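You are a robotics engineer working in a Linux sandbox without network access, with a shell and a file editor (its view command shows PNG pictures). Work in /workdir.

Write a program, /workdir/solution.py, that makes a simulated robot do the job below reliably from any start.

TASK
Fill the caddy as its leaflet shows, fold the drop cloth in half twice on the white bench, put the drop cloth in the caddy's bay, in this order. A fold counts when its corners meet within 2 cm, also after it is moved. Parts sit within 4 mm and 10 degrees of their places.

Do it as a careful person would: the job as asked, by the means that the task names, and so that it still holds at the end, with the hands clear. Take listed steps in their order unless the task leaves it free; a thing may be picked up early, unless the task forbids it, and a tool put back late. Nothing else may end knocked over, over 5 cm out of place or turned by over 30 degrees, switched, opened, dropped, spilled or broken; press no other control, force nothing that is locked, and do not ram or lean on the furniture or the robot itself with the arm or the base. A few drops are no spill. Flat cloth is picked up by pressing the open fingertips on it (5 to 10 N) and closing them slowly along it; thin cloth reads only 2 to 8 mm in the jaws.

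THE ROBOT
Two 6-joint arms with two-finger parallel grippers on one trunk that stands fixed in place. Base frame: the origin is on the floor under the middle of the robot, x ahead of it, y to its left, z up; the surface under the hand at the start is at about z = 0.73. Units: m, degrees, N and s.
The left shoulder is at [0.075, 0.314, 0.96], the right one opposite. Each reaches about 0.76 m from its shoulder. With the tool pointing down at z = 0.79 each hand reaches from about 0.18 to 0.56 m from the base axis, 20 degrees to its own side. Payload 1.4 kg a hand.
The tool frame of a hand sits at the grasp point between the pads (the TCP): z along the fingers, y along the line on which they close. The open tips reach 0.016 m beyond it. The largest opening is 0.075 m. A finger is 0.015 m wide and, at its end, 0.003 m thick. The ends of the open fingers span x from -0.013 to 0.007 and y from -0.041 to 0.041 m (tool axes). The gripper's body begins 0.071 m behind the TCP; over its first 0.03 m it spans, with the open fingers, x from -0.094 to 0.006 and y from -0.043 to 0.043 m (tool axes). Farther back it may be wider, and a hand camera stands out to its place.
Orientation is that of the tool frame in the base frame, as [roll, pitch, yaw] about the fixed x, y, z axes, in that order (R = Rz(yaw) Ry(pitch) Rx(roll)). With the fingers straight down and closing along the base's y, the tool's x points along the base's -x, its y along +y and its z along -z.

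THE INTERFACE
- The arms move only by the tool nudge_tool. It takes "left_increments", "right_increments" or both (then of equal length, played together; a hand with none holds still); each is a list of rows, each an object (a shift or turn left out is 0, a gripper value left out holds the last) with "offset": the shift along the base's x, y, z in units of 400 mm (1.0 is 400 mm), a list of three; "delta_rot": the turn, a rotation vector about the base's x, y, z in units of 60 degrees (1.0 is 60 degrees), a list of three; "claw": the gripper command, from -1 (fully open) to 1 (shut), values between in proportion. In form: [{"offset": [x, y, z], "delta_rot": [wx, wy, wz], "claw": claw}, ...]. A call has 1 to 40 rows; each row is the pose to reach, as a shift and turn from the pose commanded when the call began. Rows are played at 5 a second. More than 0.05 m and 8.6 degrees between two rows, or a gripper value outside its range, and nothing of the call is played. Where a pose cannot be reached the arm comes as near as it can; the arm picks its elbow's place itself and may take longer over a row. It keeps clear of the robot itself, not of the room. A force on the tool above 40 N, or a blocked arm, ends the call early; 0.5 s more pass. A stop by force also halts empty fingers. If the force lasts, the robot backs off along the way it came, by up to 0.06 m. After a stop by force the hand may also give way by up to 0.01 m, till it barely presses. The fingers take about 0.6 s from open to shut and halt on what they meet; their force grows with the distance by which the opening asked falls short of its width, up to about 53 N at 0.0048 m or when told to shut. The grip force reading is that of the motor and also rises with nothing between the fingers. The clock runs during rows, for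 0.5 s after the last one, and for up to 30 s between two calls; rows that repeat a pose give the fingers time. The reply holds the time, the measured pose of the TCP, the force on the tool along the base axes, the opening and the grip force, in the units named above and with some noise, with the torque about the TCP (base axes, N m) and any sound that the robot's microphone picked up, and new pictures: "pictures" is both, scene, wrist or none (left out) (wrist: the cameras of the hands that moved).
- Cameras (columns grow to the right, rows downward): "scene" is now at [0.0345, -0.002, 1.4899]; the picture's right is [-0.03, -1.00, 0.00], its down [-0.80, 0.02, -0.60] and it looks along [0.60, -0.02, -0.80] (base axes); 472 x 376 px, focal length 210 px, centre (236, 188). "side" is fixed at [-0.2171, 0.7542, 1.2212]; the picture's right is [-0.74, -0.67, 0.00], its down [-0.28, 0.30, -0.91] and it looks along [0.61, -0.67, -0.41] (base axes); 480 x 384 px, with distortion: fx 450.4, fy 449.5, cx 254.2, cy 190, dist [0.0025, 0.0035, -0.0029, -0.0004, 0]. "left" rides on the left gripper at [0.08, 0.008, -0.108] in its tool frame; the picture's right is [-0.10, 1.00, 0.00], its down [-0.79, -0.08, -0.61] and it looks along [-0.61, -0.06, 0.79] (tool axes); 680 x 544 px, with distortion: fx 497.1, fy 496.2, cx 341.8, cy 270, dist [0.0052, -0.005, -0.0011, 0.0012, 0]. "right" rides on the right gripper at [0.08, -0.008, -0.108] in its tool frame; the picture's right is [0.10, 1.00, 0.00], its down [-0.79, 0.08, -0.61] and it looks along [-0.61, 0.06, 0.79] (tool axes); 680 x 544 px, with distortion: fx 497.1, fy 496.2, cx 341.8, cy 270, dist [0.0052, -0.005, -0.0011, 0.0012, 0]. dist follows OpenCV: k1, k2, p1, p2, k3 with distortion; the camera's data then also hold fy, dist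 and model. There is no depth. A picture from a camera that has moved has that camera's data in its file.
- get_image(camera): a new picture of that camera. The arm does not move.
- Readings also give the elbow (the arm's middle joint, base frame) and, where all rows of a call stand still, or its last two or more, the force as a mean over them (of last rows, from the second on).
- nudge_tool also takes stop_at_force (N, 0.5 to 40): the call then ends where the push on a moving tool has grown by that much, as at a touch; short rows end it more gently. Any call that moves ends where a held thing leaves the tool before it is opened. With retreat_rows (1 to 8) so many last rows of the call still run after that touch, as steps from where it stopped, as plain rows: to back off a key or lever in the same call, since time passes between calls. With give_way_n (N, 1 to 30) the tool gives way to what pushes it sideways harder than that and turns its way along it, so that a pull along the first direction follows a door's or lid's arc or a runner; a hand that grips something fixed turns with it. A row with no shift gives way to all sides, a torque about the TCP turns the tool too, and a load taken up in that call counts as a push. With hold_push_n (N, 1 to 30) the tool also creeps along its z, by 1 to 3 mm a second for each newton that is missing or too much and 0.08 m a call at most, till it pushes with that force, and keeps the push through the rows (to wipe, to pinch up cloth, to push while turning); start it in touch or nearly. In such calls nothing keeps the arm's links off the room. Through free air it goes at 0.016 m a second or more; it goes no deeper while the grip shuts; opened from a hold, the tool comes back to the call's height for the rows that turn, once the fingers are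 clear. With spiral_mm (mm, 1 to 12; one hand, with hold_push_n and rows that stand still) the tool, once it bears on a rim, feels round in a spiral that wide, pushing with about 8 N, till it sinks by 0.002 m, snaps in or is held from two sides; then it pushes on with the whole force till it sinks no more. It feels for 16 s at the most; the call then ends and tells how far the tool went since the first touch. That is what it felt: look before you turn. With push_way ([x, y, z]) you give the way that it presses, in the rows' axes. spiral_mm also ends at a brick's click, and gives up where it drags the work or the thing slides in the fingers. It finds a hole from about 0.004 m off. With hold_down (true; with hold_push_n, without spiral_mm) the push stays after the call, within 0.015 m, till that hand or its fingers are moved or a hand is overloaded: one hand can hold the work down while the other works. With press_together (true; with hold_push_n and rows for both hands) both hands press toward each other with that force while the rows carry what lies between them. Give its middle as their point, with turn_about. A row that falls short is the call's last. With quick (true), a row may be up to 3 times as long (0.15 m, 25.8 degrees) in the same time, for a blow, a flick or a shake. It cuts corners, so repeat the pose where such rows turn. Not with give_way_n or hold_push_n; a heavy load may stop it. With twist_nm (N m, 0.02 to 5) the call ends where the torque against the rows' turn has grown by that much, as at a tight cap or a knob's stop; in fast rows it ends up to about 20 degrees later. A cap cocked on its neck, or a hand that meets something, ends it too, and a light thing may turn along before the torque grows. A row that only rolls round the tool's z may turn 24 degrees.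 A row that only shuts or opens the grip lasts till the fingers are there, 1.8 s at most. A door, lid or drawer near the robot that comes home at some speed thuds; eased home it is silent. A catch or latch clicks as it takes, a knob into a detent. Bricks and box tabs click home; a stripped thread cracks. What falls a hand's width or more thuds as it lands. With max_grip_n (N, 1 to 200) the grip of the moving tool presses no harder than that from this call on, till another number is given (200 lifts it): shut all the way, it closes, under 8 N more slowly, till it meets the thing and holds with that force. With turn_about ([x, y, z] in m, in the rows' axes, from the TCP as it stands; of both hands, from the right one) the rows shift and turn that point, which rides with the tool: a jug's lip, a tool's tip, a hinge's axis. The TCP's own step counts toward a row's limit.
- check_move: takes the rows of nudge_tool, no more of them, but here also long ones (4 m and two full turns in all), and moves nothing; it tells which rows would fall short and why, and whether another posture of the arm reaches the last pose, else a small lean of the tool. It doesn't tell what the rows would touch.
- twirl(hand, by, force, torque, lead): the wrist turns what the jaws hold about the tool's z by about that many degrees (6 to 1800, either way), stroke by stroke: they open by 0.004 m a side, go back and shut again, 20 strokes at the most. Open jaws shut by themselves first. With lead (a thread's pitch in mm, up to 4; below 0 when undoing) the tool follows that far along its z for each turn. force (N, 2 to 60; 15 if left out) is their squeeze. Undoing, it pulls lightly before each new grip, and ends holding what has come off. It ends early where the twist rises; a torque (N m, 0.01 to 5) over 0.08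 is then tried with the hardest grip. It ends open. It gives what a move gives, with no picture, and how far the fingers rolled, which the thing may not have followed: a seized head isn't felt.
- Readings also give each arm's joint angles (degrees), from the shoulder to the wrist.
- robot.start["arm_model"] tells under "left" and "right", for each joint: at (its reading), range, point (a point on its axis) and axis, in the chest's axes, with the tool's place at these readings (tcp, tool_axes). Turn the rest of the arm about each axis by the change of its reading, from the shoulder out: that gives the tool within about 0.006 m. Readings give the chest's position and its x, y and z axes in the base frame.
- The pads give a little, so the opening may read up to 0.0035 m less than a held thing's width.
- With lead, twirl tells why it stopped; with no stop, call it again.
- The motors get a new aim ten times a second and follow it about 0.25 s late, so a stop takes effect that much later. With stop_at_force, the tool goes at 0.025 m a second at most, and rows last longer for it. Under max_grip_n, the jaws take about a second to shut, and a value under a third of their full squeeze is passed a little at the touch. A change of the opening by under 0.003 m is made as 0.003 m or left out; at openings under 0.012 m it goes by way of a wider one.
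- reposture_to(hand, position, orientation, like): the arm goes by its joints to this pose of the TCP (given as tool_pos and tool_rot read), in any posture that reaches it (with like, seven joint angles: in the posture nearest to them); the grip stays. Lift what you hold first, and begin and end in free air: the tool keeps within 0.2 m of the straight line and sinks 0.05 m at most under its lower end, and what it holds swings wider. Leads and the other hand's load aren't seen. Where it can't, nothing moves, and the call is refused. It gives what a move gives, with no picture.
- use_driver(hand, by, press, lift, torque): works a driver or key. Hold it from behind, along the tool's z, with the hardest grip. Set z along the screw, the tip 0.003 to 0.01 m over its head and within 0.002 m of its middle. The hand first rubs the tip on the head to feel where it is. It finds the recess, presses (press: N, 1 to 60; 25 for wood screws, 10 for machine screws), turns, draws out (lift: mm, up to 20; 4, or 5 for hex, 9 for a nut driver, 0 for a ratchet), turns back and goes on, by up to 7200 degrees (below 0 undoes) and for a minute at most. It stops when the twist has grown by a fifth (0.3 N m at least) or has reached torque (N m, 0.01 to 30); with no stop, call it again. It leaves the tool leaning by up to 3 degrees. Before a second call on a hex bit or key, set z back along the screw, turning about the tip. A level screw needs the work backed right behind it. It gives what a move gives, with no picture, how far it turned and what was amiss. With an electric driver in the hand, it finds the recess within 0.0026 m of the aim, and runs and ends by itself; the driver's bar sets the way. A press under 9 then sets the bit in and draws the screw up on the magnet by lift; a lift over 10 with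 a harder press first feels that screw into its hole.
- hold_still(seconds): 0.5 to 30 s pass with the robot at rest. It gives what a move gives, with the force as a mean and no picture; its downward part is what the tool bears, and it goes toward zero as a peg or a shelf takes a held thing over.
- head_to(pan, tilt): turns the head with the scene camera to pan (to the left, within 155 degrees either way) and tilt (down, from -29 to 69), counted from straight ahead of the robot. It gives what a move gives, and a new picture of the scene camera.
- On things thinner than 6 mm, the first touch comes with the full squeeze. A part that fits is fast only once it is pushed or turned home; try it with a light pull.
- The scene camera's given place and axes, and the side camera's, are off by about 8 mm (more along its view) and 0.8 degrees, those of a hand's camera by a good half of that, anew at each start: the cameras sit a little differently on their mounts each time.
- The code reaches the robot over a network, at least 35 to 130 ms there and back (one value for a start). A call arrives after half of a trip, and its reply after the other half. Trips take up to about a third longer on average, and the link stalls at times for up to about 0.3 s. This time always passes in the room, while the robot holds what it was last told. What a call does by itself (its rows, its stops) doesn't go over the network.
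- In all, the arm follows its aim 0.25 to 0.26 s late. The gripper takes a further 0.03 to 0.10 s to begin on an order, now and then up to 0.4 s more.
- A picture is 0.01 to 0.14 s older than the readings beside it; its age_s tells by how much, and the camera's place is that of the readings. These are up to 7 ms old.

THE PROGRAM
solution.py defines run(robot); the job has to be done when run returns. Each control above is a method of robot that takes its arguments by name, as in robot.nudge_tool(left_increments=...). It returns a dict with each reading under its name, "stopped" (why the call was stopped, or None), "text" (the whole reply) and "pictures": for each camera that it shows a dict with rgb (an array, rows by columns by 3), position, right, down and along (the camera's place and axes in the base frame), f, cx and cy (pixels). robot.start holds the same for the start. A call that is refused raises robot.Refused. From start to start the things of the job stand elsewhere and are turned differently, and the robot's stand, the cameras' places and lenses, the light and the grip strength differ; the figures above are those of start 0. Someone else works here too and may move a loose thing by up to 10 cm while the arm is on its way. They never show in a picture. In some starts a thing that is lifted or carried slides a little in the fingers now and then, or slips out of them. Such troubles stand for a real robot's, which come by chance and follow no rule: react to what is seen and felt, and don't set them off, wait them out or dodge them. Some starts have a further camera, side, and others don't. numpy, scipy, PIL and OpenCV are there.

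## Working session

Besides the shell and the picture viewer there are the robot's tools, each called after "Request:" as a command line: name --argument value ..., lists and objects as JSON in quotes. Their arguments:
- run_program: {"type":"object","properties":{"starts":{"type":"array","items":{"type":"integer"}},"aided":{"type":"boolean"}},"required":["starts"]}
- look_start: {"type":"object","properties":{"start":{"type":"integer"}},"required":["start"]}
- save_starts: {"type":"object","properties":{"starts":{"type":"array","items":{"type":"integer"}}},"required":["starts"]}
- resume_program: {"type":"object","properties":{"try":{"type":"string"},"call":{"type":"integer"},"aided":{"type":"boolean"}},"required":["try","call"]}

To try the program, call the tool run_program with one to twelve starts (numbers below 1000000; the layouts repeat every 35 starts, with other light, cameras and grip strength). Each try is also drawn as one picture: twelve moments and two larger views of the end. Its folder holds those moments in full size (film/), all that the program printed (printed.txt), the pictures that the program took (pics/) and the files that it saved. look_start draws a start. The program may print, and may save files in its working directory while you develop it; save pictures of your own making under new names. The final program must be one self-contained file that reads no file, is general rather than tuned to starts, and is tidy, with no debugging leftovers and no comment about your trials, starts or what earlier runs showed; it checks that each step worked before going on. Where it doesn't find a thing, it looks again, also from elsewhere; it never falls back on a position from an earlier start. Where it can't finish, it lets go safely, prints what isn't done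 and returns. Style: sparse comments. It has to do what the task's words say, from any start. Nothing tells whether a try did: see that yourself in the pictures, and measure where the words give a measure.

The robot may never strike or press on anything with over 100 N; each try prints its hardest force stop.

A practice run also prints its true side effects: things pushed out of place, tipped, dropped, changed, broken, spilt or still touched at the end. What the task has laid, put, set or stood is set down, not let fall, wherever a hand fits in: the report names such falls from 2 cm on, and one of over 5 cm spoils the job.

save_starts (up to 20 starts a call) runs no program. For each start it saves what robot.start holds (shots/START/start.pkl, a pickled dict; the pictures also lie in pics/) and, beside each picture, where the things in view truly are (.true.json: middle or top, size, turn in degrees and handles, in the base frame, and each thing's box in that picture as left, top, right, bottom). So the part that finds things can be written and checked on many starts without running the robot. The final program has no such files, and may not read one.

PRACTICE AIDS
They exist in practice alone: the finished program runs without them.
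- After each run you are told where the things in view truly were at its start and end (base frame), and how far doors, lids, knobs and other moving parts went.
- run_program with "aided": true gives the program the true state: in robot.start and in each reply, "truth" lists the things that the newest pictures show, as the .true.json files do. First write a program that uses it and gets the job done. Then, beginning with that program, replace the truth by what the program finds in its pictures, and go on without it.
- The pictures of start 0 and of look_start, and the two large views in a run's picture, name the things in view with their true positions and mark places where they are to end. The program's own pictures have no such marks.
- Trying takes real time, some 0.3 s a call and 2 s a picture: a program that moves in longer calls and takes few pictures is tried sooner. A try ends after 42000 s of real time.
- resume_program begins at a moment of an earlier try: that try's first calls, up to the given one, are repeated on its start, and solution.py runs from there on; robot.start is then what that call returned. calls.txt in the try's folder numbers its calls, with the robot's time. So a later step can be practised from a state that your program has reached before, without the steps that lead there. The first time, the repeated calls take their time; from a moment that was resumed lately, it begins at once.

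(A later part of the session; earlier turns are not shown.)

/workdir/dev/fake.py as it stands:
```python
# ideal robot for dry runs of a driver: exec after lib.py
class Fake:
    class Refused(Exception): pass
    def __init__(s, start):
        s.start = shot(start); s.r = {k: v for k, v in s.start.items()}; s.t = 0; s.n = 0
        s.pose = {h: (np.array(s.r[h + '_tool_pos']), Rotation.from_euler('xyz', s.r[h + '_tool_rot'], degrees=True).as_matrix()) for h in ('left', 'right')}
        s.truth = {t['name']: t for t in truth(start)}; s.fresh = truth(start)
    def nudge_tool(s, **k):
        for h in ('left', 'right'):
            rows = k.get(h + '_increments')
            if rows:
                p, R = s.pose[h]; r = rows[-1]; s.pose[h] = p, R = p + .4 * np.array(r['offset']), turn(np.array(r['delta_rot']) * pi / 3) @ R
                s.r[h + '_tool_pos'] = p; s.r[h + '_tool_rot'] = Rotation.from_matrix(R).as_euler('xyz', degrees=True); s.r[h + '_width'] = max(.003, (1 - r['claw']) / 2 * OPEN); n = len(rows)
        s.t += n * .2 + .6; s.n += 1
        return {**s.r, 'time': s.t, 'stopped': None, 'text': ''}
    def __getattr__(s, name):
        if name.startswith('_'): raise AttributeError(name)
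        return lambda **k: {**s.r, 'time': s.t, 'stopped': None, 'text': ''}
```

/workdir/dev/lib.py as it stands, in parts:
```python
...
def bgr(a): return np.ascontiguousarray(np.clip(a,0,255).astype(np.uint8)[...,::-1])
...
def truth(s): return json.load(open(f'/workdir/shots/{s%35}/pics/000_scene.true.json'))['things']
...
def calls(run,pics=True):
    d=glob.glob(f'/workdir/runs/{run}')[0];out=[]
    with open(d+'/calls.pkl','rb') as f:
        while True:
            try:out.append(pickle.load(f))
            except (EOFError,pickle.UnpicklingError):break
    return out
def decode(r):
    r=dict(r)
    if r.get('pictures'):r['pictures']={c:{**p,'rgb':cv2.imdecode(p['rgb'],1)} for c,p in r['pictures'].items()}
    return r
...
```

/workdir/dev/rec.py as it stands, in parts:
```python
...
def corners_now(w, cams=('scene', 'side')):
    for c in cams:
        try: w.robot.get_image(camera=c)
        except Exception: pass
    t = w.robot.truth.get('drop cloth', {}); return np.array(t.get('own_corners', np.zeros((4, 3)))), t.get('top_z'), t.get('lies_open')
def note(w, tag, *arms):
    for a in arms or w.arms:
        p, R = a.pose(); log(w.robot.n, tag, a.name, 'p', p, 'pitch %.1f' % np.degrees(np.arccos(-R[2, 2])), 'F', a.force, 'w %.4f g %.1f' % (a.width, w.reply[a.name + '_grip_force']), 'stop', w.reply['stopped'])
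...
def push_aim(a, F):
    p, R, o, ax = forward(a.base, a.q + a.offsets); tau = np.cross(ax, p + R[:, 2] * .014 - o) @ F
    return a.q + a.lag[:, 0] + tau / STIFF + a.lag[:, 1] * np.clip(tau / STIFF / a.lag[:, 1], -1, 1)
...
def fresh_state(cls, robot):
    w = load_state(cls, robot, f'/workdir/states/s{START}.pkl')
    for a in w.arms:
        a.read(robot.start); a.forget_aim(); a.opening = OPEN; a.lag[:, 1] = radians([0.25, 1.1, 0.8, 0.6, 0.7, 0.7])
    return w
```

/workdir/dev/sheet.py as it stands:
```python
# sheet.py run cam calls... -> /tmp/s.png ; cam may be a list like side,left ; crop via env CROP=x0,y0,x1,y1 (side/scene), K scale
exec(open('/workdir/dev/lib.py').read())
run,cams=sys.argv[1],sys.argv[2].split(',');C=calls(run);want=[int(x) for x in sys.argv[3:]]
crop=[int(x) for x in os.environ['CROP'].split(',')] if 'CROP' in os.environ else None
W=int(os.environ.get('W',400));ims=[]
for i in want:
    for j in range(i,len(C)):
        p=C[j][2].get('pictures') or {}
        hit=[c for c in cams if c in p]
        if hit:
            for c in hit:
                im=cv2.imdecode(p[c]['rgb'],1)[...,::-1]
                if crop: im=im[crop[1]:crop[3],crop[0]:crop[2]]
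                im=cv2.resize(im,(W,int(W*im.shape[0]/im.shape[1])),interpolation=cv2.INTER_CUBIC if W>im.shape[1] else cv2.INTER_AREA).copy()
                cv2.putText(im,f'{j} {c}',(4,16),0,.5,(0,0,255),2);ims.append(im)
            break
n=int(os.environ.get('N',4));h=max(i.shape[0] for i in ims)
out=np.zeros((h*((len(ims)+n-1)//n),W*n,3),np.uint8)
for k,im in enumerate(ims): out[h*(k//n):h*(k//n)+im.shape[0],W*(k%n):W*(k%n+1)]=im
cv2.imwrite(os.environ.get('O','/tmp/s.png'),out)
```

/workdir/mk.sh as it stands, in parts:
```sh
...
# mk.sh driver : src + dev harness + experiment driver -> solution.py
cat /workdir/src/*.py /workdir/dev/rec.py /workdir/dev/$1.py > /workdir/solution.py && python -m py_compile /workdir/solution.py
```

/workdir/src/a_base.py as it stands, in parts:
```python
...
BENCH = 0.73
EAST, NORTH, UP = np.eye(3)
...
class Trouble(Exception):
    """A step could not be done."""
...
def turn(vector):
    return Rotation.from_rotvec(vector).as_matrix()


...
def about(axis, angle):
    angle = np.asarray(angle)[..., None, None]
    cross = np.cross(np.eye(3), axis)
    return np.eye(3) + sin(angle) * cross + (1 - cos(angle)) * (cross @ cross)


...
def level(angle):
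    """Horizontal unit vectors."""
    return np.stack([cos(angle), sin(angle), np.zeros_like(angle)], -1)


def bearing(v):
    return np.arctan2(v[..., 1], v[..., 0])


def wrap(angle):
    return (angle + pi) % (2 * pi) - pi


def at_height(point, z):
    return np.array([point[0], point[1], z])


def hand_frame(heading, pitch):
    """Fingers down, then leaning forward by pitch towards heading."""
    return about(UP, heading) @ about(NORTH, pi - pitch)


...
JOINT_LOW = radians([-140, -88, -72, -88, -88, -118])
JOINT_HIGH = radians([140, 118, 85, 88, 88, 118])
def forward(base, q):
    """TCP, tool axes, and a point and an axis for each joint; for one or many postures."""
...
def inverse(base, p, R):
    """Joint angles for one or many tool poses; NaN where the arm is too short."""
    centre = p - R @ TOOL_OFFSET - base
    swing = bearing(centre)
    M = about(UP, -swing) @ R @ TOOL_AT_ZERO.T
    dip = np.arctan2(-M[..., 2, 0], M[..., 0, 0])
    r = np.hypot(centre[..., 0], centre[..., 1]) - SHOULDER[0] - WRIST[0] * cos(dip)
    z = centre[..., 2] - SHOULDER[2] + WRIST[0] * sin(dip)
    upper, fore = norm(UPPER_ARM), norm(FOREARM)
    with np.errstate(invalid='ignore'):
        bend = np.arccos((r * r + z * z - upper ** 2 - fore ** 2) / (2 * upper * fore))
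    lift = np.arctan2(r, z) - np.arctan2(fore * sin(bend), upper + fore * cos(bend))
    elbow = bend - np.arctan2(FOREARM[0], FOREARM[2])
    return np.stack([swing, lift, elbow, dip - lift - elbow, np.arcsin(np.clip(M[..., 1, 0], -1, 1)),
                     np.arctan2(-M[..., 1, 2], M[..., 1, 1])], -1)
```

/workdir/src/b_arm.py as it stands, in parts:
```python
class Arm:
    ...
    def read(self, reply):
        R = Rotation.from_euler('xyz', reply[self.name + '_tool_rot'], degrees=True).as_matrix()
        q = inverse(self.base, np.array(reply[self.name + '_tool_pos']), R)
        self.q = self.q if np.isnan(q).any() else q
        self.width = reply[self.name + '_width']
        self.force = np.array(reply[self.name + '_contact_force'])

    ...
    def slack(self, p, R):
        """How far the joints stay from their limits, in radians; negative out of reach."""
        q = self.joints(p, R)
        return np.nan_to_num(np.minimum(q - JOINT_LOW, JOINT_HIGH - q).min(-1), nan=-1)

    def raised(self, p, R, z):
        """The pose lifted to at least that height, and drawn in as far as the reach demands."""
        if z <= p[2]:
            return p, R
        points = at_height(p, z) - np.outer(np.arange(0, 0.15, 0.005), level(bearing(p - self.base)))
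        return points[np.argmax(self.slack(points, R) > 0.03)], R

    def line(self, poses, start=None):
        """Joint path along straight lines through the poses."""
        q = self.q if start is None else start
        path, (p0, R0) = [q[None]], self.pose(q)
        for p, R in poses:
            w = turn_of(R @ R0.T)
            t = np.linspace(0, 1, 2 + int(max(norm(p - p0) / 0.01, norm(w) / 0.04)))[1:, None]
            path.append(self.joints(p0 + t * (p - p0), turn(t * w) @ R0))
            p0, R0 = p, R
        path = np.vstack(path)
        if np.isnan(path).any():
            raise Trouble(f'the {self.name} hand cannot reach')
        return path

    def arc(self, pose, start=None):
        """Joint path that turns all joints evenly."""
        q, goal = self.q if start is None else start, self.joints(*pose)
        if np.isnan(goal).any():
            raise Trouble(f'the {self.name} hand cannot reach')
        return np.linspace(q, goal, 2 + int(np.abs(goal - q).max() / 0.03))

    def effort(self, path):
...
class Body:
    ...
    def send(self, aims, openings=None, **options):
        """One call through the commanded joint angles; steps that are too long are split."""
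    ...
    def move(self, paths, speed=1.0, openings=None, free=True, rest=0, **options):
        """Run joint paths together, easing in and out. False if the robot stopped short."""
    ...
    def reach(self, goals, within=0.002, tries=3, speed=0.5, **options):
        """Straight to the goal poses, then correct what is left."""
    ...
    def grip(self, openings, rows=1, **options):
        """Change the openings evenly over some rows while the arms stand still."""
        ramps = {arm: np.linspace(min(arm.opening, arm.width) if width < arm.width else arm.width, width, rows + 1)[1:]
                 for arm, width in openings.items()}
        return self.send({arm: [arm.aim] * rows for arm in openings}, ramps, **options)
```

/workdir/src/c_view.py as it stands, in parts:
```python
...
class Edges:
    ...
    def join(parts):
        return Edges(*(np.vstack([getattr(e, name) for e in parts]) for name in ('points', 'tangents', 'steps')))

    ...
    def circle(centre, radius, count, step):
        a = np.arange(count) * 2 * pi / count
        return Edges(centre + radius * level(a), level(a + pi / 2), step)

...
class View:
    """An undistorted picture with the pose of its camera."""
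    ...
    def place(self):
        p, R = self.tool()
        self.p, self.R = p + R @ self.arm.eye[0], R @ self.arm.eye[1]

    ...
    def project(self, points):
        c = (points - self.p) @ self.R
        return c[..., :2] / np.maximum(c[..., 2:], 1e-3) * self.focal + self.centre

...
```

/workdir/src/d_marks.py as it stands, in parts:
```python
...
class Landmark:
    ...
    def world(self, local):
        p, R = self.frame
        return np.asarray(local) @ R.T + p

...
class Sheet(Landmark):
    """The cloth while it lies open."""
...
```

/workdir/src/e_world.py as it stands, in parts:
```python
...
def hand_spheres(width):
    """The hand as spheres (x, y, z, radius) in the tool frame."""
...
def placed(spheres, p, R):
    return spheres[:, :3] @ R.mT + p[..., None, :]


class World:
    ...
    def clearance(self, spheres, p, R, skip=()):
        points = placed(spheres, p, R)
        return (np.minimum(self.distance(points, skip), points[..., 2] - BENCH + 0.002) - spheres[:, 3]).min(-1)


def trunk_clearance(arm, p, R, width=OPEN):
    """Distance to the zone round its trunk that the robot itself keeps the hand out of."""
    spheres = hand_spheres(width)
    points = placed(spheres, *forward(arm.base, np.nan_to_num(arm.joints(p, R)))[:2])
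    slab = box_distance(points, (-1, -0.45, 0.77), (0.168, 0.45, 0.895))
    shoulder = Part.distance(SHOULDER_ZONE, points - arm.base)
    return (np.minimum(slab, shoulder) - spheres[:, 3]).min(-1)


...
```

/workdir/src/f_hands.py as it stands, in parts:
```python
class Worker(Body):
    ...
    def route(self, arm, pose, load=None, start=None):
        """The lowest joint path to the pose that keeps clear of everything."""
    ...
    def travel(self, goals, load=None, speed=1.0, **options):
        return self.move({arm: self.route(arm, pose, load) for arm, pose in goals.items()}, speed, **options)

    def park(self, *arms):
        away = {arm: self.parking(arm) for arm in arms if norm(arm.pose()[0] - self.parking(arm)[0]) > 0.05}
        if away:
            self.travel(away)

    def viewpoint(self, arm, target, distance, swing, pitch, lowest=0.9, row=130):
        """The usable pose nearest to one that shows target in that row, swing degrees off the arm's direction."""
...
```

View /tmp/s.png

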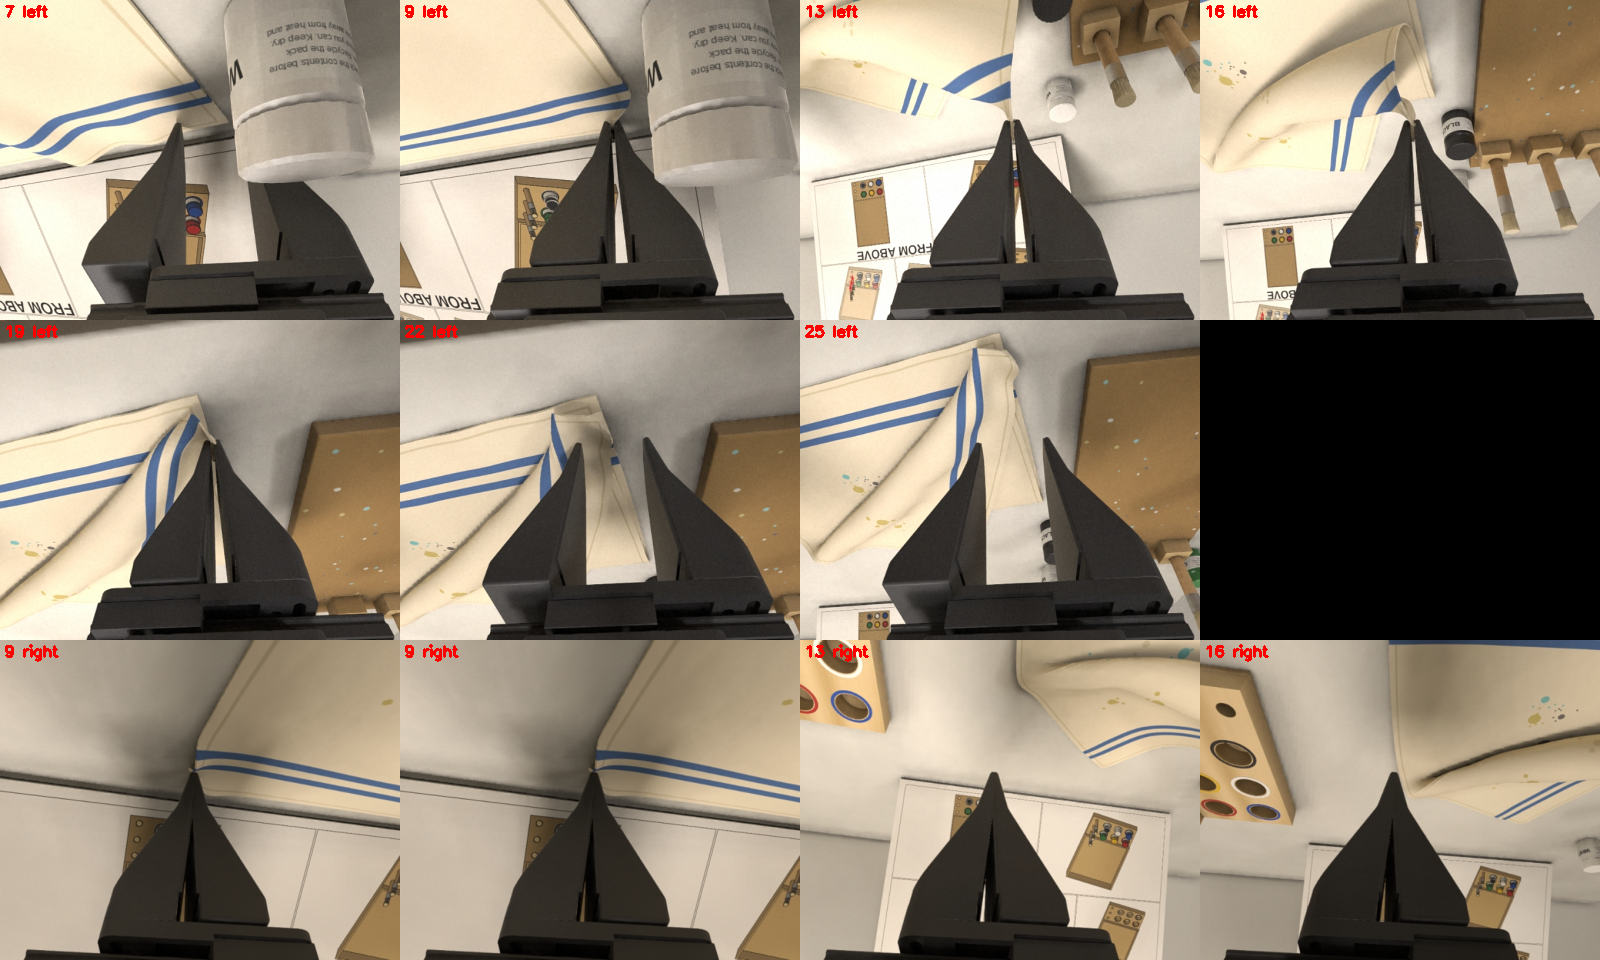

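View /tmp/s2.png

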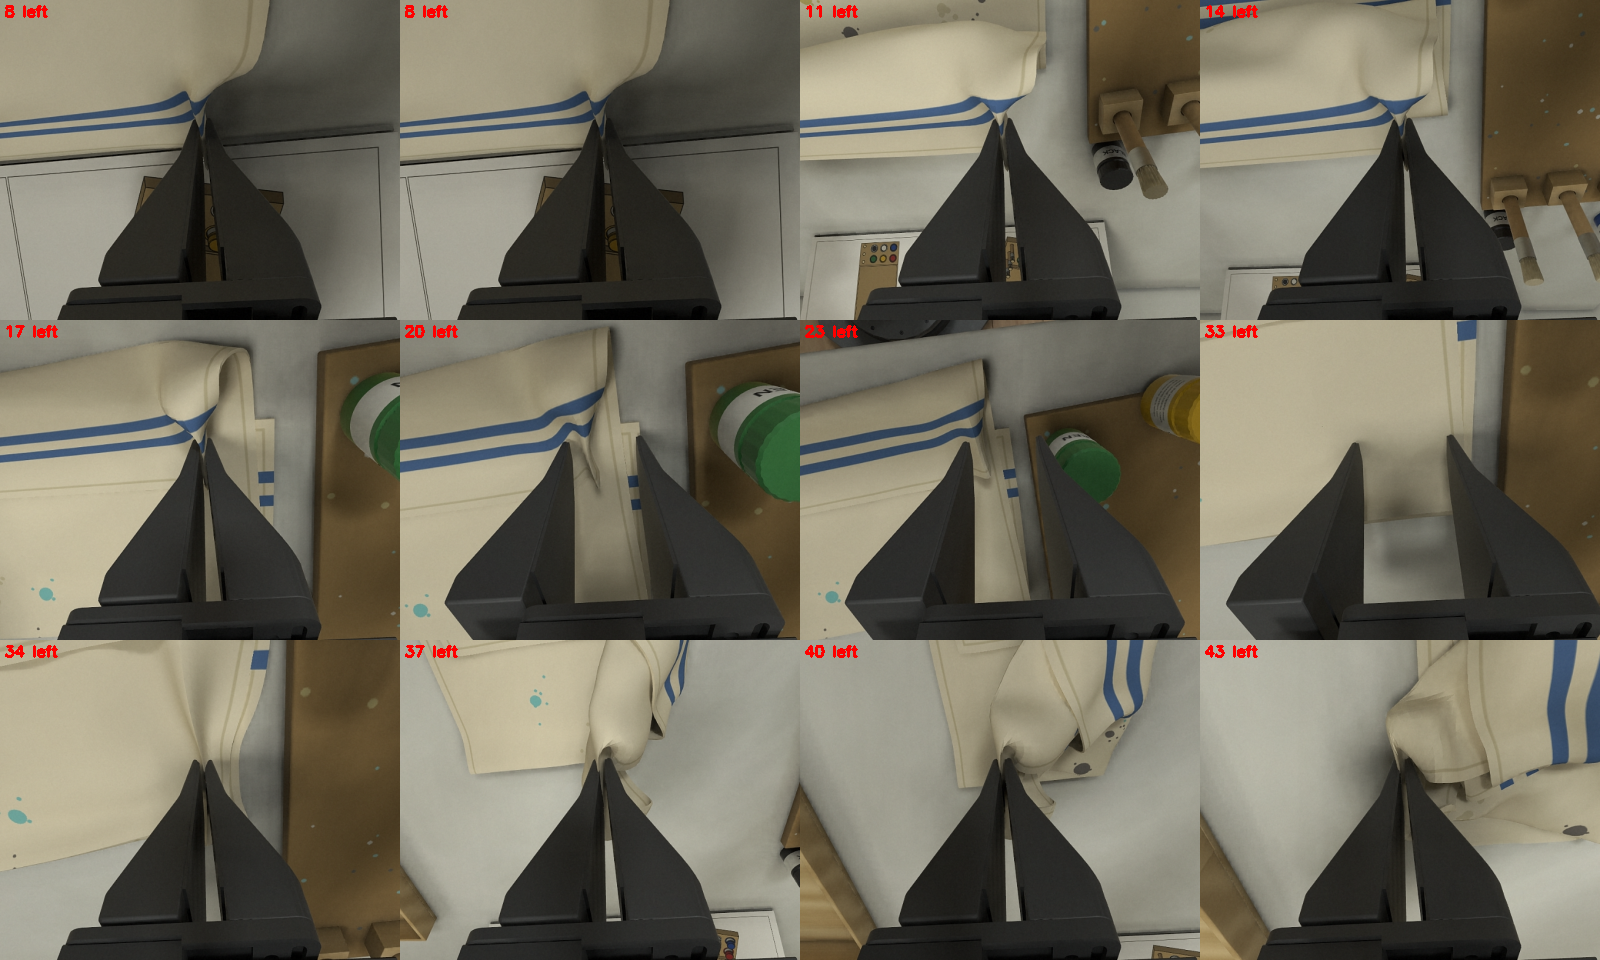

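```bash
cd /workdir; which gcc cc g++ clang tcc as ld rustc go 2>/dev/null; W=800 N=2 CROP=180,0,680,300 O=/tmp/s.png python dev/sheet.py 007_start13 left 22 42 45 9; W=400 N=4 O=/tmp/s2.png python dev/sheet.py 007_start2 left,right 8 ; W=400 N=4 O=/tmp/s3.png python dev/sheet.py 007_start1 left,right 7 9;  W=400 N=4 O=/tmp/s4.png python dev/sheet.py 007_start6 left 35 37;python - <<'E'
import cv2,numpy as np
a,b,c=[cv2.imread(f'/tmp/s{i}.png') for i in (2,3,4)]
a[:,800:]=c[:,:800]
cv2.imwrite('/tmp/s2.png',np.vstack([a,b]))
E
```

```text
(no output)
```

View /tmp/s.png

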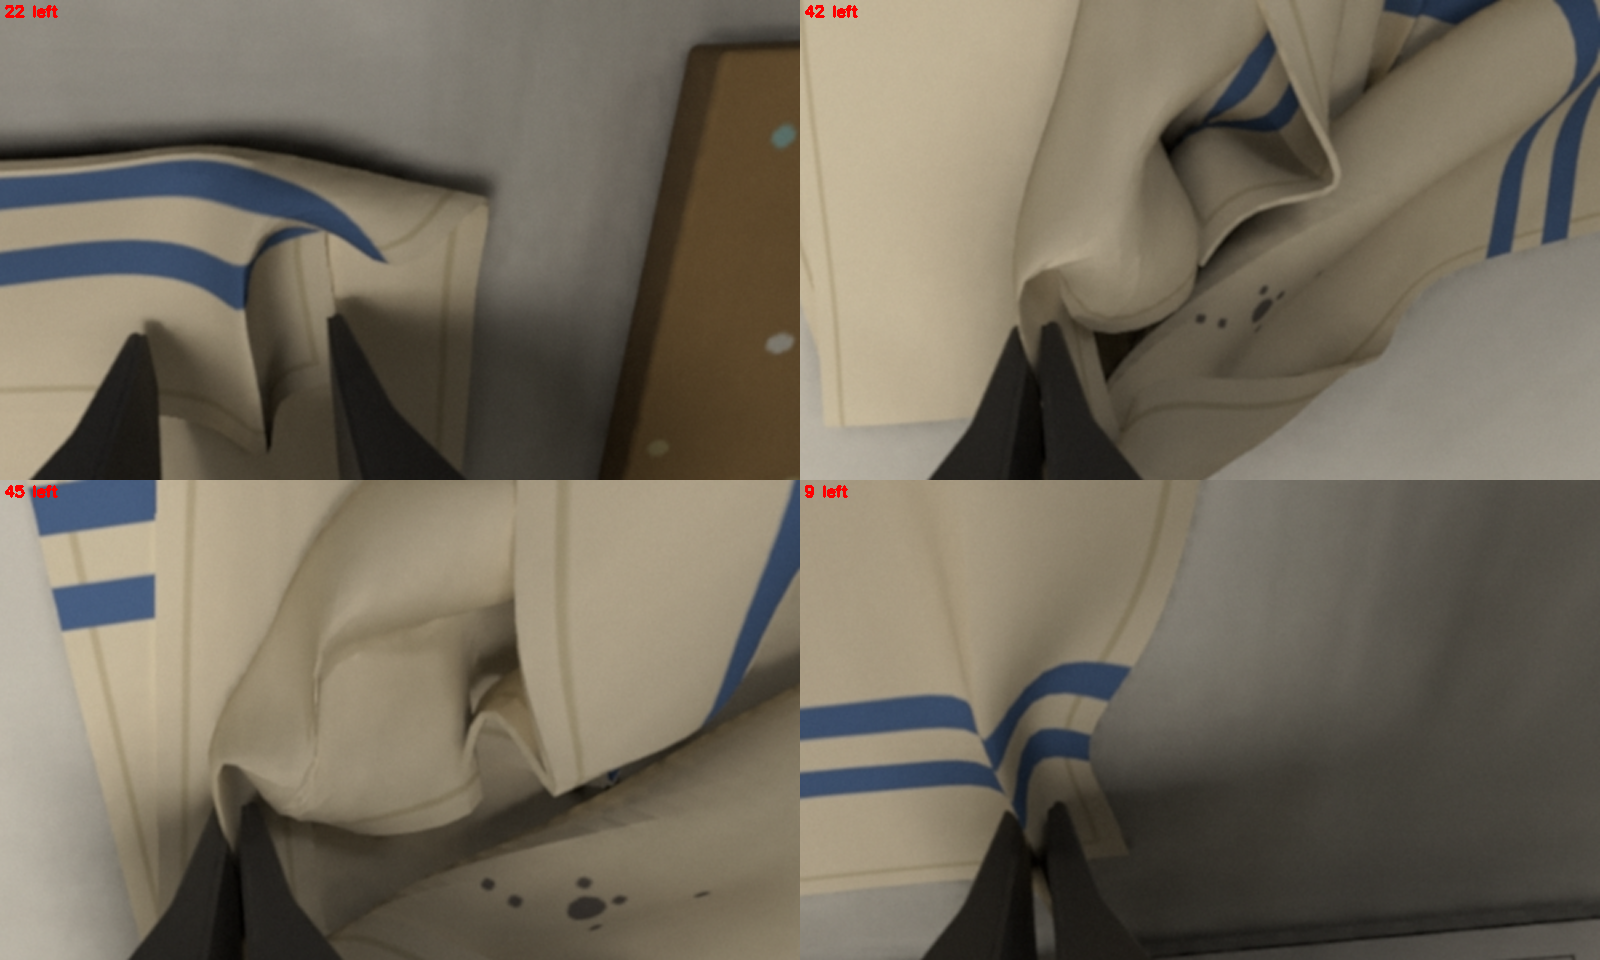

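View /tmp/s2.png

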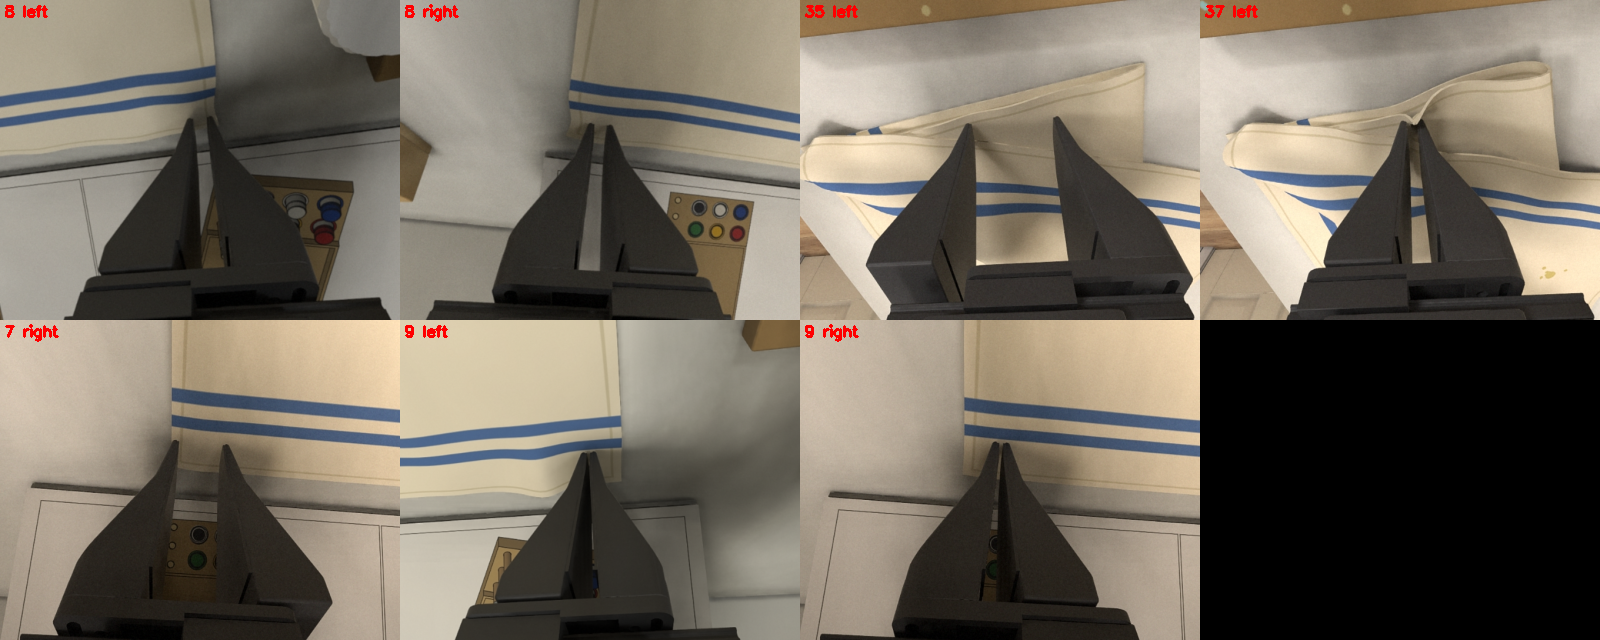

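```bash
cd /workdir
python - <<'E'
s=open('/workdir/src/e_world.py').read()
s=s.replace('''def trunk_clearance(''','''def arm_spheres(arm, q, width):
    """Centres and radii of spheres that cover an arm, for one or many postures."""
    p, R, joints, _ = forward(arm.base, q + arm.offsets)
    links = [a + t * (b - a) for a, b in zip(joints[1:4], joints[2:5]) for t in np.arange(0.2, 1.1, 0.2)]
    hand = hand_spheres(width)
    centres = np.concatenate([np.stack(links, -2), placed(hand, p, R)], -2) + arm.shift
    return centres, np.r_[[0.045] * len(links), hand[:, 3]]


def arms_gap(postures, width):
    (a, ra), (b, rb) = (arm_spheres(arm, q, width) for arm, q in postures.items())
    return (norm(a[..., :, None, :] - b[..., None, :, :], axis=-1) - ra[:, None] - rb).min((-1, -2))


def trunk_clearance(''')
open('/workdir/src/e_world.py','w').write(s)
E
cat > dev/x4.py <<'E'
def frame(heading, lean, towards=None):
    towards = heading if towards is None else towards
    return about(level(towards + pi / 2), -lean) @ hand_frame(heading, 0)
def tip_at(tip, R):
    return tip - R @ [.001, 0, .0145] + UP * abs(R[2, 0]) * .0055, R
def lean(a, tip, make, wish, width=.0, rise=.012):
    for d in sorted(np.arange(-70, 71, 2), key=abs):
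        if not -36 <= wish + d <= 54: continue
        pose = tip_at(tip, make(radians(wish + d)))
        if a.slack(*pose) > .07 and a.slack(pose[0] + rise * UP, pose[1]) > .05 and a.slack(pose[0] - .012 * UP, pose[1]) > .02 and trunk_clearance(a, *pose, width) > .008: return pose
    raise Trouble('no lean %s' % tip)
def show(w, tag, cams=('scene',)):
    c, top, op = corners_now(w, cams); log('   CLOTH', tag, w.robot.n, 't %.0f' % w.reply['time'], c.round(3).tolist(), top, op); return c
def gaps(w, paths, width):
    n = 30; qs = {a: np.stack([np.interp(np.linspace(0, 1, n), np.linspace(0, 1, len(p)), j) for j in p.T], 1) for a, p in paths.items()}
    sp = hand_spheres(width); sp = sp[sp[:, 2] < -.01]
    log('   GAPS', [round(float(w.world.clearance(sp, *a.pose(q)).min()), 3) for a, q in qs.items()], round(float(arms_gap(qs, width).min()), 3) if len(qs) > 1 else '')
class Nip:
    def __init__(s, a, corner, e1, e2, alpha, along, inside, g=.006, tilt=1.5, wish=0):
        s.a, s.along, s.inside = a, along, inside; al = radians(alpha)
        s.u = cos(al) * e2 + sin(al) * e1; s.point = corner + along * e1 + inside * e2
        s.opening = min(inside / max(cos(al), 1e-3), along / max(sin(al), 1e-3)) + g + .004 * abs(sin(4 * al))
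        radial = bearing(corner - a.base); s.heading = radial + wrap(2 * (bearing(s.u) + pi / 2 - radial)) / 2
        s.mid = s.point - s.u * s.opening / 2
        s.pose = lean(a, s.mid, lambda p: turn(np.cross(s.u, UP) * radians(tilt)) @ frame(s.heading, p), wish, s.opening)
        s.pitch = np.degrees(np.arcsin(s.pose[1][:, 2] @ level(s.heading))); log('   nip', a.name, 'heading %.0f pitch %.0f opening %.3f' % (np.degrees(s.heading), s.pitch, s.opening))
def pinch(w, nips, force=6, shift=1., rows=6):
    arms = [n.a for n in nips]; at = lambda dz: {n.a: n.a.raised(*n.pose, n.pose[0][2] + dz) for n in nips}
    paths = {a: w.route(a, pose) for a, pose in at(.035).items()}; gaps(w, paths, .04); gaps(w, {n.a: n.a.line([n.pose], paths[n.a][-1]) for n in nips}, .04)
    w.move(paths, openings={n.a: n.opening for n in nips}); w.reach(at(.012), tries=1); w.reach(at(.003), .0015, speed=.25, pictures='wrist'); note(w, 'over', *arms)
    log('   goal', [n.pose[0] for n in nips])
    q0 = {a: a.aim for a in arms}; goal = {a: push_aim(a, -force * UP) for a in arms}
    w.send({a: list(np.linspace(a.aim, goal[a], 5)[1:]) for a in arms}); note(w, 'pressed', *arms)
    dq = {}
    for n in nips:
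        p, R = n.a.pose(); dq[n.a] = n.a.joints(p + shift * n.u * n.opening / 2, R) - n.a.q
    t = np.arange(1, rows + 1) / rows
    ok = w.send({a: list(goal[a] + np.outer(t, dq[a])) for a in arms}, {n.a: n.opening * (1 - t) for n in nips}); note(w, 'closed', *arms)
    if ok: w.send({a: list(np.linspace(a.aim, q0[a] + dq[a], 3)) for a in arms}, pictures='wrist')
    else: w.grip({a: 0 for a in arms}, 2, pictures='wrist')
    note(w, 'eased', *arms)
def swing(w, arms, pose, parts, speed=.5):
    for ts in parts:
        paths = {a: a.line([pose(a, t) for t in ts]) for a in arms}; gaps(w, paths, 0)
        w.move(paths, speed, pictures='wrist'); note(w, 'arc %.2f' % ts[-1], *arms); show(w, 'arc')
    w.reach({a: pose(a, 1) for a in arms}, .002, tries=2, speed=.2); note(w, 'placed', *arms); log('   goal', [pose(a, 1)[0] for a in arms])
def let_go(w, arms, opening):
    w.grip({a: opening for a in arms}, 3, pictures='wrist')
    w.move({a: a.line([a.raised(*a.pose(), a.pose()[0][2] + dz) for dz in (.03, .07)]) for a in arms}, .4, pictures='wrist')
def tent(t, L, top=.85): return .006 + min(top * L, 2 * L * t + .015 * (t > 0), 1.8 * L * (1 - t))
def fold1(w, left, right):
    sh = w.world.sheet; hx, hy = Sheet.HALF; ex, ey = sh.frame[1].T[:2]; par = {w.left: left, w.right: right}
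    w.park(*w.arms)
    nips = {a: Nip(a, sh.world([hx, a.side * hy, .001]), -ex, -a.side * ey, *par[a][:3]) for a in w.arms}
    pinch(w, list(nips.values())); show(w, 'pinched')
    drag = max(0, .285 - (sh.place[0] - hx))
    def pose(a, t, tip=None):
        n = nips[a]; L = hx - n.along; hd = n.heading + (radians(-a.side * par[a][3]) - n.heading) * t
        if tip is None: tip = ends[a] * t + (1 - t) * (n.point + drag * ex); tip = at_height(tip, BENCH + tent(t, L))
        return lean(a, tip, lambda p: frame(hd, p), 15 + (par[a][4] - 15) * t)
    X = .075 if drag > 0 else .11
    paths = {a: a.line([pose(a, 0, nips[a].point + (drag - X) * k ** 1.5 * ex + .16 * k * UP + .002 * k * -a.side * ey) for k in (.15, .4, .7, 1)]) for a in w.arms}; gaps(w, paths, 0)
    w.move(paths, .5, pictures='wrist'); note(w, 'dragged'); c = show(w, 'dragged')
    c0 = np.array(true_cloth)[:2]; moved = c[:2] - c0; log('   drag', drag, moved)
    ends = {a: sh.world([-hx + nips[a].along, a.side * (hy - nips[a].inside - .002), 0]) + m for a, m in zip(w.arms, moved)}
    swing(w, w.arms, pose, ((.45, .55, .65, .75), (.85, .95, 1)))
    let_go(w, w.arms, .035)
    c = show(w, 'FOLD1'); log('   FOLD1 errors', left, c[3] - c[0], right, c[2] - c[1])
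    w.off = sh.world([-hx, hy, 0]) - c0[0], sh.world([-hx, -hy, 0]) - c0[1]
    w.park(*w.arms); return c
def fold2(w, c, near, far):
    L, R_ = w.arms; sh = w.world.sheet; ex, ey = sh.frame[1].T[:2]; hy = Sheet.HALF[1]
    c = c + np.mean(w.off, 0) * [1, 1, 0]; pair, goal = (c[0] + c[3]) / 2, (c[1] + c[2]) / 2
    if norm(c[0] - c[3]) > .04 or norm(c[1] - c[2]) > .05:
        if not isinstance(w.robot, Fake): return log('fold 1 too bad')
        pair, goal = c[0] + max(0, .285 - c[0][0]) * ex, c[1] + max(0, .285 - c[0][0]) * ex
    sp = .197 - (pair - c[0]) @ ex * 0; par = {R_: near, L: far}
    nips = {R_: Nip(R_, at_height(pair, .732), ex, -ey, *near[:3], g=.006 + norm(c[0] - c[3]) / 2 * (not isinstance(w.robot, Fake)), tilt=3), L: Nip(L, at_height(pair + sp * ex, .732), -ex, -ey, *far[:3], tilt=3)}
    pinch(w, list(nips.values())); show(w, 'pinched')
    ends = {R_: goal + near[1] * ex + near[2] * ey, L: goal + (sp - far[1] - .004) * ex + far[2] * ey}
    def pose(a, t):
        n = nips[a]; hd = n.heading + (radians(par[a][3]) - n.heading) * t
        tip = at_height(ends[a] * t + (1 - t) * n.point, BENCH + .004 + tent(t, hy - n.inside))
        return lean(a, tip, lambda p: frame(hd, p, bearing(tip - a.base) * min(1, 5 * t) + n.heading * (1 - min(1, 5 * t))), par[a][4] * t + max(0, n.pitch) * (1 - t))
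    swing(w, w.arms, pose, ((.03, .1, .2, .3, .4, .5), (.6, .7, .8), (.9, .97, 1)))
    let_go(w, w.arms, .04)
    c = show(w, 'FOLD2'); log('   FOLD2 spread %.3f' % max(norm(p - q) for p in c for q in c), near, far)
    w.park(R_); w.park(L)
    w.travel({R_: w.viewpoint(R_, goal + .09 * ex + .07 * ey, .25, 0, 0, lowest=.82)}, pictures='wrist'); show(w, 'end')
if 'Fake' not in globals(): Fake = int
PLANS = {1: (((0, .012, .025, 0, 30), (45, .018, .018, 110, 10)), ((55, .024, .022, 0, 10), (30, .02, .025, -10, 0))),
         2: (((0, .012, .025, 90, 10), (30, .016, .020, 90, 30)), ((55, .03, .028, 10, 10), (0, .02, .03, -20, 0))),
         3: (((0, .010, .018, 60, 0), (0, .012, .025, 90, 10)), ((45, .024, .024, -20, 10), (45, .022, .022, -30, 0))),
         6: (((0, .012, .02, 110, 0), (20, .014, .022, 90, 30)), ((45, .02, .02, -30, 10), (30, .02, .025, -30, 0))),
         9: (((15, .014, .022, 90, 20), (45, .024, .024, 90, 10)), ((55, .024, .022, 0, 15), (0, .02, .03, -20, 0))),
         12: (((0, .012, .03, 100, 10), (45, .018, .018, 45, 0)), ((45, .03, .03, -20, 15), (45, .022, .022, -30, 0))),
         13: (((0, .012, .018, 0, 0), (35, .016, .020, 110, 30)), ((60, .028, .02, 0, 10), (30, .02, .025, 0, 0))),
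         16: (((20, .014, .02, 70, 10), (0, .012, .025, 110, 40)), ((45, .024, .024, 45, 10), (45, .022, .022, -45, 0)))}
def run(robot):
    global true_cloth
    w = fresh_state(Worker, Recorder(robot)); t0 = time.time(); true_cloth = w.robot.truth['drop cloth']['own_corners']
    w.robot.head_to(pan=0, tilt=60)
    try:
        c = fold1(w, *PLANS[START][0]); log('real %.0f' % (time.time() - t0)); fold2(w, c, *PLANS[START][1])
    except Exception:
        log(traceback.format_exc()); print('ERR')
    log('real %.0f' % (time.time() - t0))
E
cat > /tmp/dry.py <<'E'
exec(open('/workdir/dev/lib.py').read()); exec(open('/workdir/dev/fake.py').read()); exec(open('/workdir/dev/rec.py').read()); exec(open('/workdir/dev/%s.py'%sys.argv[1]).read())
Recorder=lambda r:r
lines=[]
def log(*a): lines.append(' '.join(map(str,a)))
for START in PLANS:
    lines.clear(); f=Fake(START); run(f); print(START,'time %.0f'%f.t,'calls',f.n); print(' '.join(l[-200:].strip().replace('GAPS','') for l in lines if 'Trace' in l or 'GAPS' in l or 'nip' in l))
E
python /tmp/dry.py x4
```

```text
ERR
1 time 24 calls 11
nip left heading 0 pitch 14 opening 0.031 nip right heading 45 pitch 16 opening 0.031  [0.028, 0.038] 0.143  [0.029, 0.018] 0.143  [0.031, 0.029] 0.109  [0.114, 0.12] 0.109 04, in run
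  File "<string>", line 66, in fold1
  File "<string>", line 44, in swing
  File "<string>", line 60, in pose
  File "<string>", line 11, in lean
Trouble: no lean [ 0.2168 -0.1428  0.736 ]
2 time 76 calls 31
nip left heading 0 pitch 26 opening 0.031 nip right heading 30 pitch 26 opening 0.033  [0.019, 0.045] 0.159  [0.023, 0.027] 0.159  [0.035, 0.032] 0.118  [0.116, 0.118] 0.101  [0.039, 0.035] 0.106 nip right heading 55 pitch 6 opening 0.045 nip left heading 0 pitch 0 opening 0.036  [0.058, 0.023] -0.025  [0.033, 0.019] -0.01  [0.037, 0.035] -0.032  [0.084, 0.085] -0.035  [0.041, 0.042] -0.027
ERR
3 time 15 calls 7
    raise LinAlgError("SVD did not converge")
numpy.linalg.LinAlgError: SVD did not converge
6 time 78 calls 31
nip left heading -0 pitch 38 opening 0.026 nip right heading 20 pitch 32 opening 0.033  [0.022, 0.055] 0.167  [0.007, 0.028] 0.167  [0.021, 0.032] 0.117  [0.116, 0.119] 0.09  [0.039, 0.035] 0.101 nip right heading 45 pitch 0 opening 0.034 nip left heading -30 pitch 0 opening 0.038  [0.057, 0.022] -0.039  [0.025, -0.002] -0.039  [0.032, 0.037] -0.048  [0.084, 0.087] -0.029  [0.039, 0.041] 0.002
9 time 75 calls 31
nip left heading -15 pitch 32 opening 0.032 nip right heading 45 pitch 32 opening 0.040  [0.007, 0.025] 0.169  [0.005, -0.0] 0.166  [0.021, 0.007] 0.12  [0.092, 0.099] 0.085  [0.035, 0.039] 0.091 nip right heading 55 pitch 2 opening 0.038 nip left heading -0 pitch 0 opening 0.036  [0.031, 0.011] -0.034  [0.01, -0.004] -0.023  [0.015, 0.021] -0.036  [0.082, 0.086] -0.025  [0.039, 0.041] -0.013
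12 time 78 calls 33
nip left heading 0 pitch 22 opening 0.036 nip right heading 45 pitch 36 opening 0.031  [0.035, 0.042] 0.172  [0.031, 0.018] 0.173  [0.036, 0.029] 0.127  [0.111, 0.121] 0.064  [0.034, 0.039] 0.055 nip right heading 45 pitch 10 opening 0.048 nip left heading -45 pitch 0 opening 0.037  [0.026, 0.025] -0.004  [0.009, 0.021] -0.0  [0.033, 0.035] -0.014  [0.088, 0.083] -0.018  [0.042, 0.04] -0.005
13 time 79 calls 31
nip left heading -0 pitch 18 opening 0.024 nip right heading 35 pitch 36 opening 0.033  [0.025, 0.044] 0.176  [0.032, 0.009] 0.176  [0.034, 0.013] 0.14  [0.078, 0.118] 0.131  [0.034, 0.035] 0.147 nip right heading 60 pitch 30 opening 0.042 nip left heading -30 pitch 0 opening 0.038  [0.064, 0.012] 0.014  [0.029, 0.008] 0.022  [0.016, 0.032] -0.013  [0.087, 0.086] -0.032  [0.043, 0.041] -0.032
16 time 76 calls 31
nip left heading -20 pitch 24 opening 0.031 nip right heading 0 pitch 30 opening 0.031  [0.027, 0.062] 0.16  [0.023, 0.029] 0.16  [0.022, 0.031] 0.118  [0.088, 0.091] 0.096  [0.034, -0.003] 0.128 nip right heading 45 pitch 4 opening 0.040 nip left heading -45 pitch 0 opening 0.037  [0.053, 0.026] -0.015  [0.025, 0.017] -0.015  [0.027, 0.037] -0.032  [0.087, 0.087] -0.011  [0.041, 0.042] 0.003
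numpy/linalg/_linalg.py:2431: RuntimeWarning: invalid value encountered in det
  r = _umath_linalg.det(a, signature=signature)
```

```bash
cd /workdir; python - <<'E'
s=open('src/a_base.py').read()
s=s.replace('''    """Joint angles for one or many tool poses; NaN where the arm is too short."""''','''    """Joint angles for one or many tool poses; the elbow bends past its limit where the arm is too short."""''')
s=s.replace('''    with np.errstate(invalid='ignore'):
        bend = np.arccos((r * r + z * z - upper ** 2 - fore ** 2) / (2 * upper * fore))
''','''    stretch = (r * r + z * z - upper ** 2 - fore ** 2) / (2 * upper * fore)
    bend = np.arccos(np.clip(stretch, -1, 1)) - np.sqrt(np.maximum(stretch - 1, 0))
''')
open('src/a_base.py','w').write(s)
s=open('src/b_arm.py').read()
s=s.replace('''        q = inverse(self.base, np.array(reply[self.name + '_tool_pos']), R)
        self.q = self.q if np.isnan(q).any() else q
''','''        self.q = inverse(self.base, np.array(reply[self.name + '_tool_pos']), R)
''')
s=s.replace('''        q = self.joints(p, R)
        return np.nan_to_num(np.minimum(q - JOINT_LOW, JOINT_HIGH - q).min(-1), nan=-1)
''','''        return margins(self.joints(p, R)).min(-1)
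''')
s=s.replace('''        path = np.vstack(path)
        if np.isnan(path).any():
            raise Trouble(f'the {self.name} hand cannot reach')
        return path
''','''        return self.checked(np.vstack(path))
''')
s=s.replace('''        if np.isnan(goal).any():
            raise Trouble(f'the {self.name} hand cannot reach')
        return np.linspace(q, goal, 2 + int(np.abs(goal - q).max() / 0.03))
''','''        return self.checked(np.linspace(q, goal, 2 + int(np.abs(goal - q).max() / 0.03)))

    def checked(self, path):
        if margins(path[1:]).min() < -0.07:
            raise Trouble(f'the {self.name} hand cannot reach')
        return path
''')
open('src/b_arm.py','w').write(s)
s=open('src/a_base.py').read()
s+='''

def margins(q):
    return np.minimum(q - JOINT_LOW, JOINT_HIGH - q)
'''
open('src/a_base.py','w').write(s)
s=open('src/e_world.py').read()
s=s.replace("np.nan_to_num(arm.joints(p, R))","arm.joints(p, R)")
open('src/e_world.py','w').write(s)
E
cat > /tmp/am.py <<'E'
exec(open('/workdir/dev/lib.py').read());exec(open('/workdir/dev/fake.py').read());exec(open('/workdir/dev/rec.py').read())
out=[]
for START,idx in ((13,(12,15,41,69)),(6,(12,15))):
  C=calls(f'007_start{START}');w=fresh_state(Worker,Fake(START))
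  for i in idx:
    j=i
    while 'left_tool_pos' not in C[j][2]: j-=1
    for a in w.arms:a.read(C[j][2])
    for cam,k in (('side',i),('scene',i-1)):
        v=View(decode(C[k][2])['pictures'][cam]);K=2 if cam=='side' else 3;im=cv2.resize(bgr(v.image*1.3),None,fx=K,fy=K,interpolation=cv2.INTER_CUBIC)
        for a in w.arms:
            c,r=arm_spheres(a,a.q,a.width);d=(c-v.p)@v.R[:,2]
            for u,rr in zip(v.project(c),r/d*v.focal[0]):
                if rr>1:cv2.circle(im,(int(u[0]*K),int(u[1]*K)),int(rr*K),(0,255,0),1)
        out.append(im[:600,150:950] if cam=='side' else im[250:850,300:1100])
cv2.imwrite('/tmp/s.png',np.vstack([np.hstack(out[0:2]),np.hstack(out[2:4])]))
E
python /tmp/am.py
```

```text
(no output)
```

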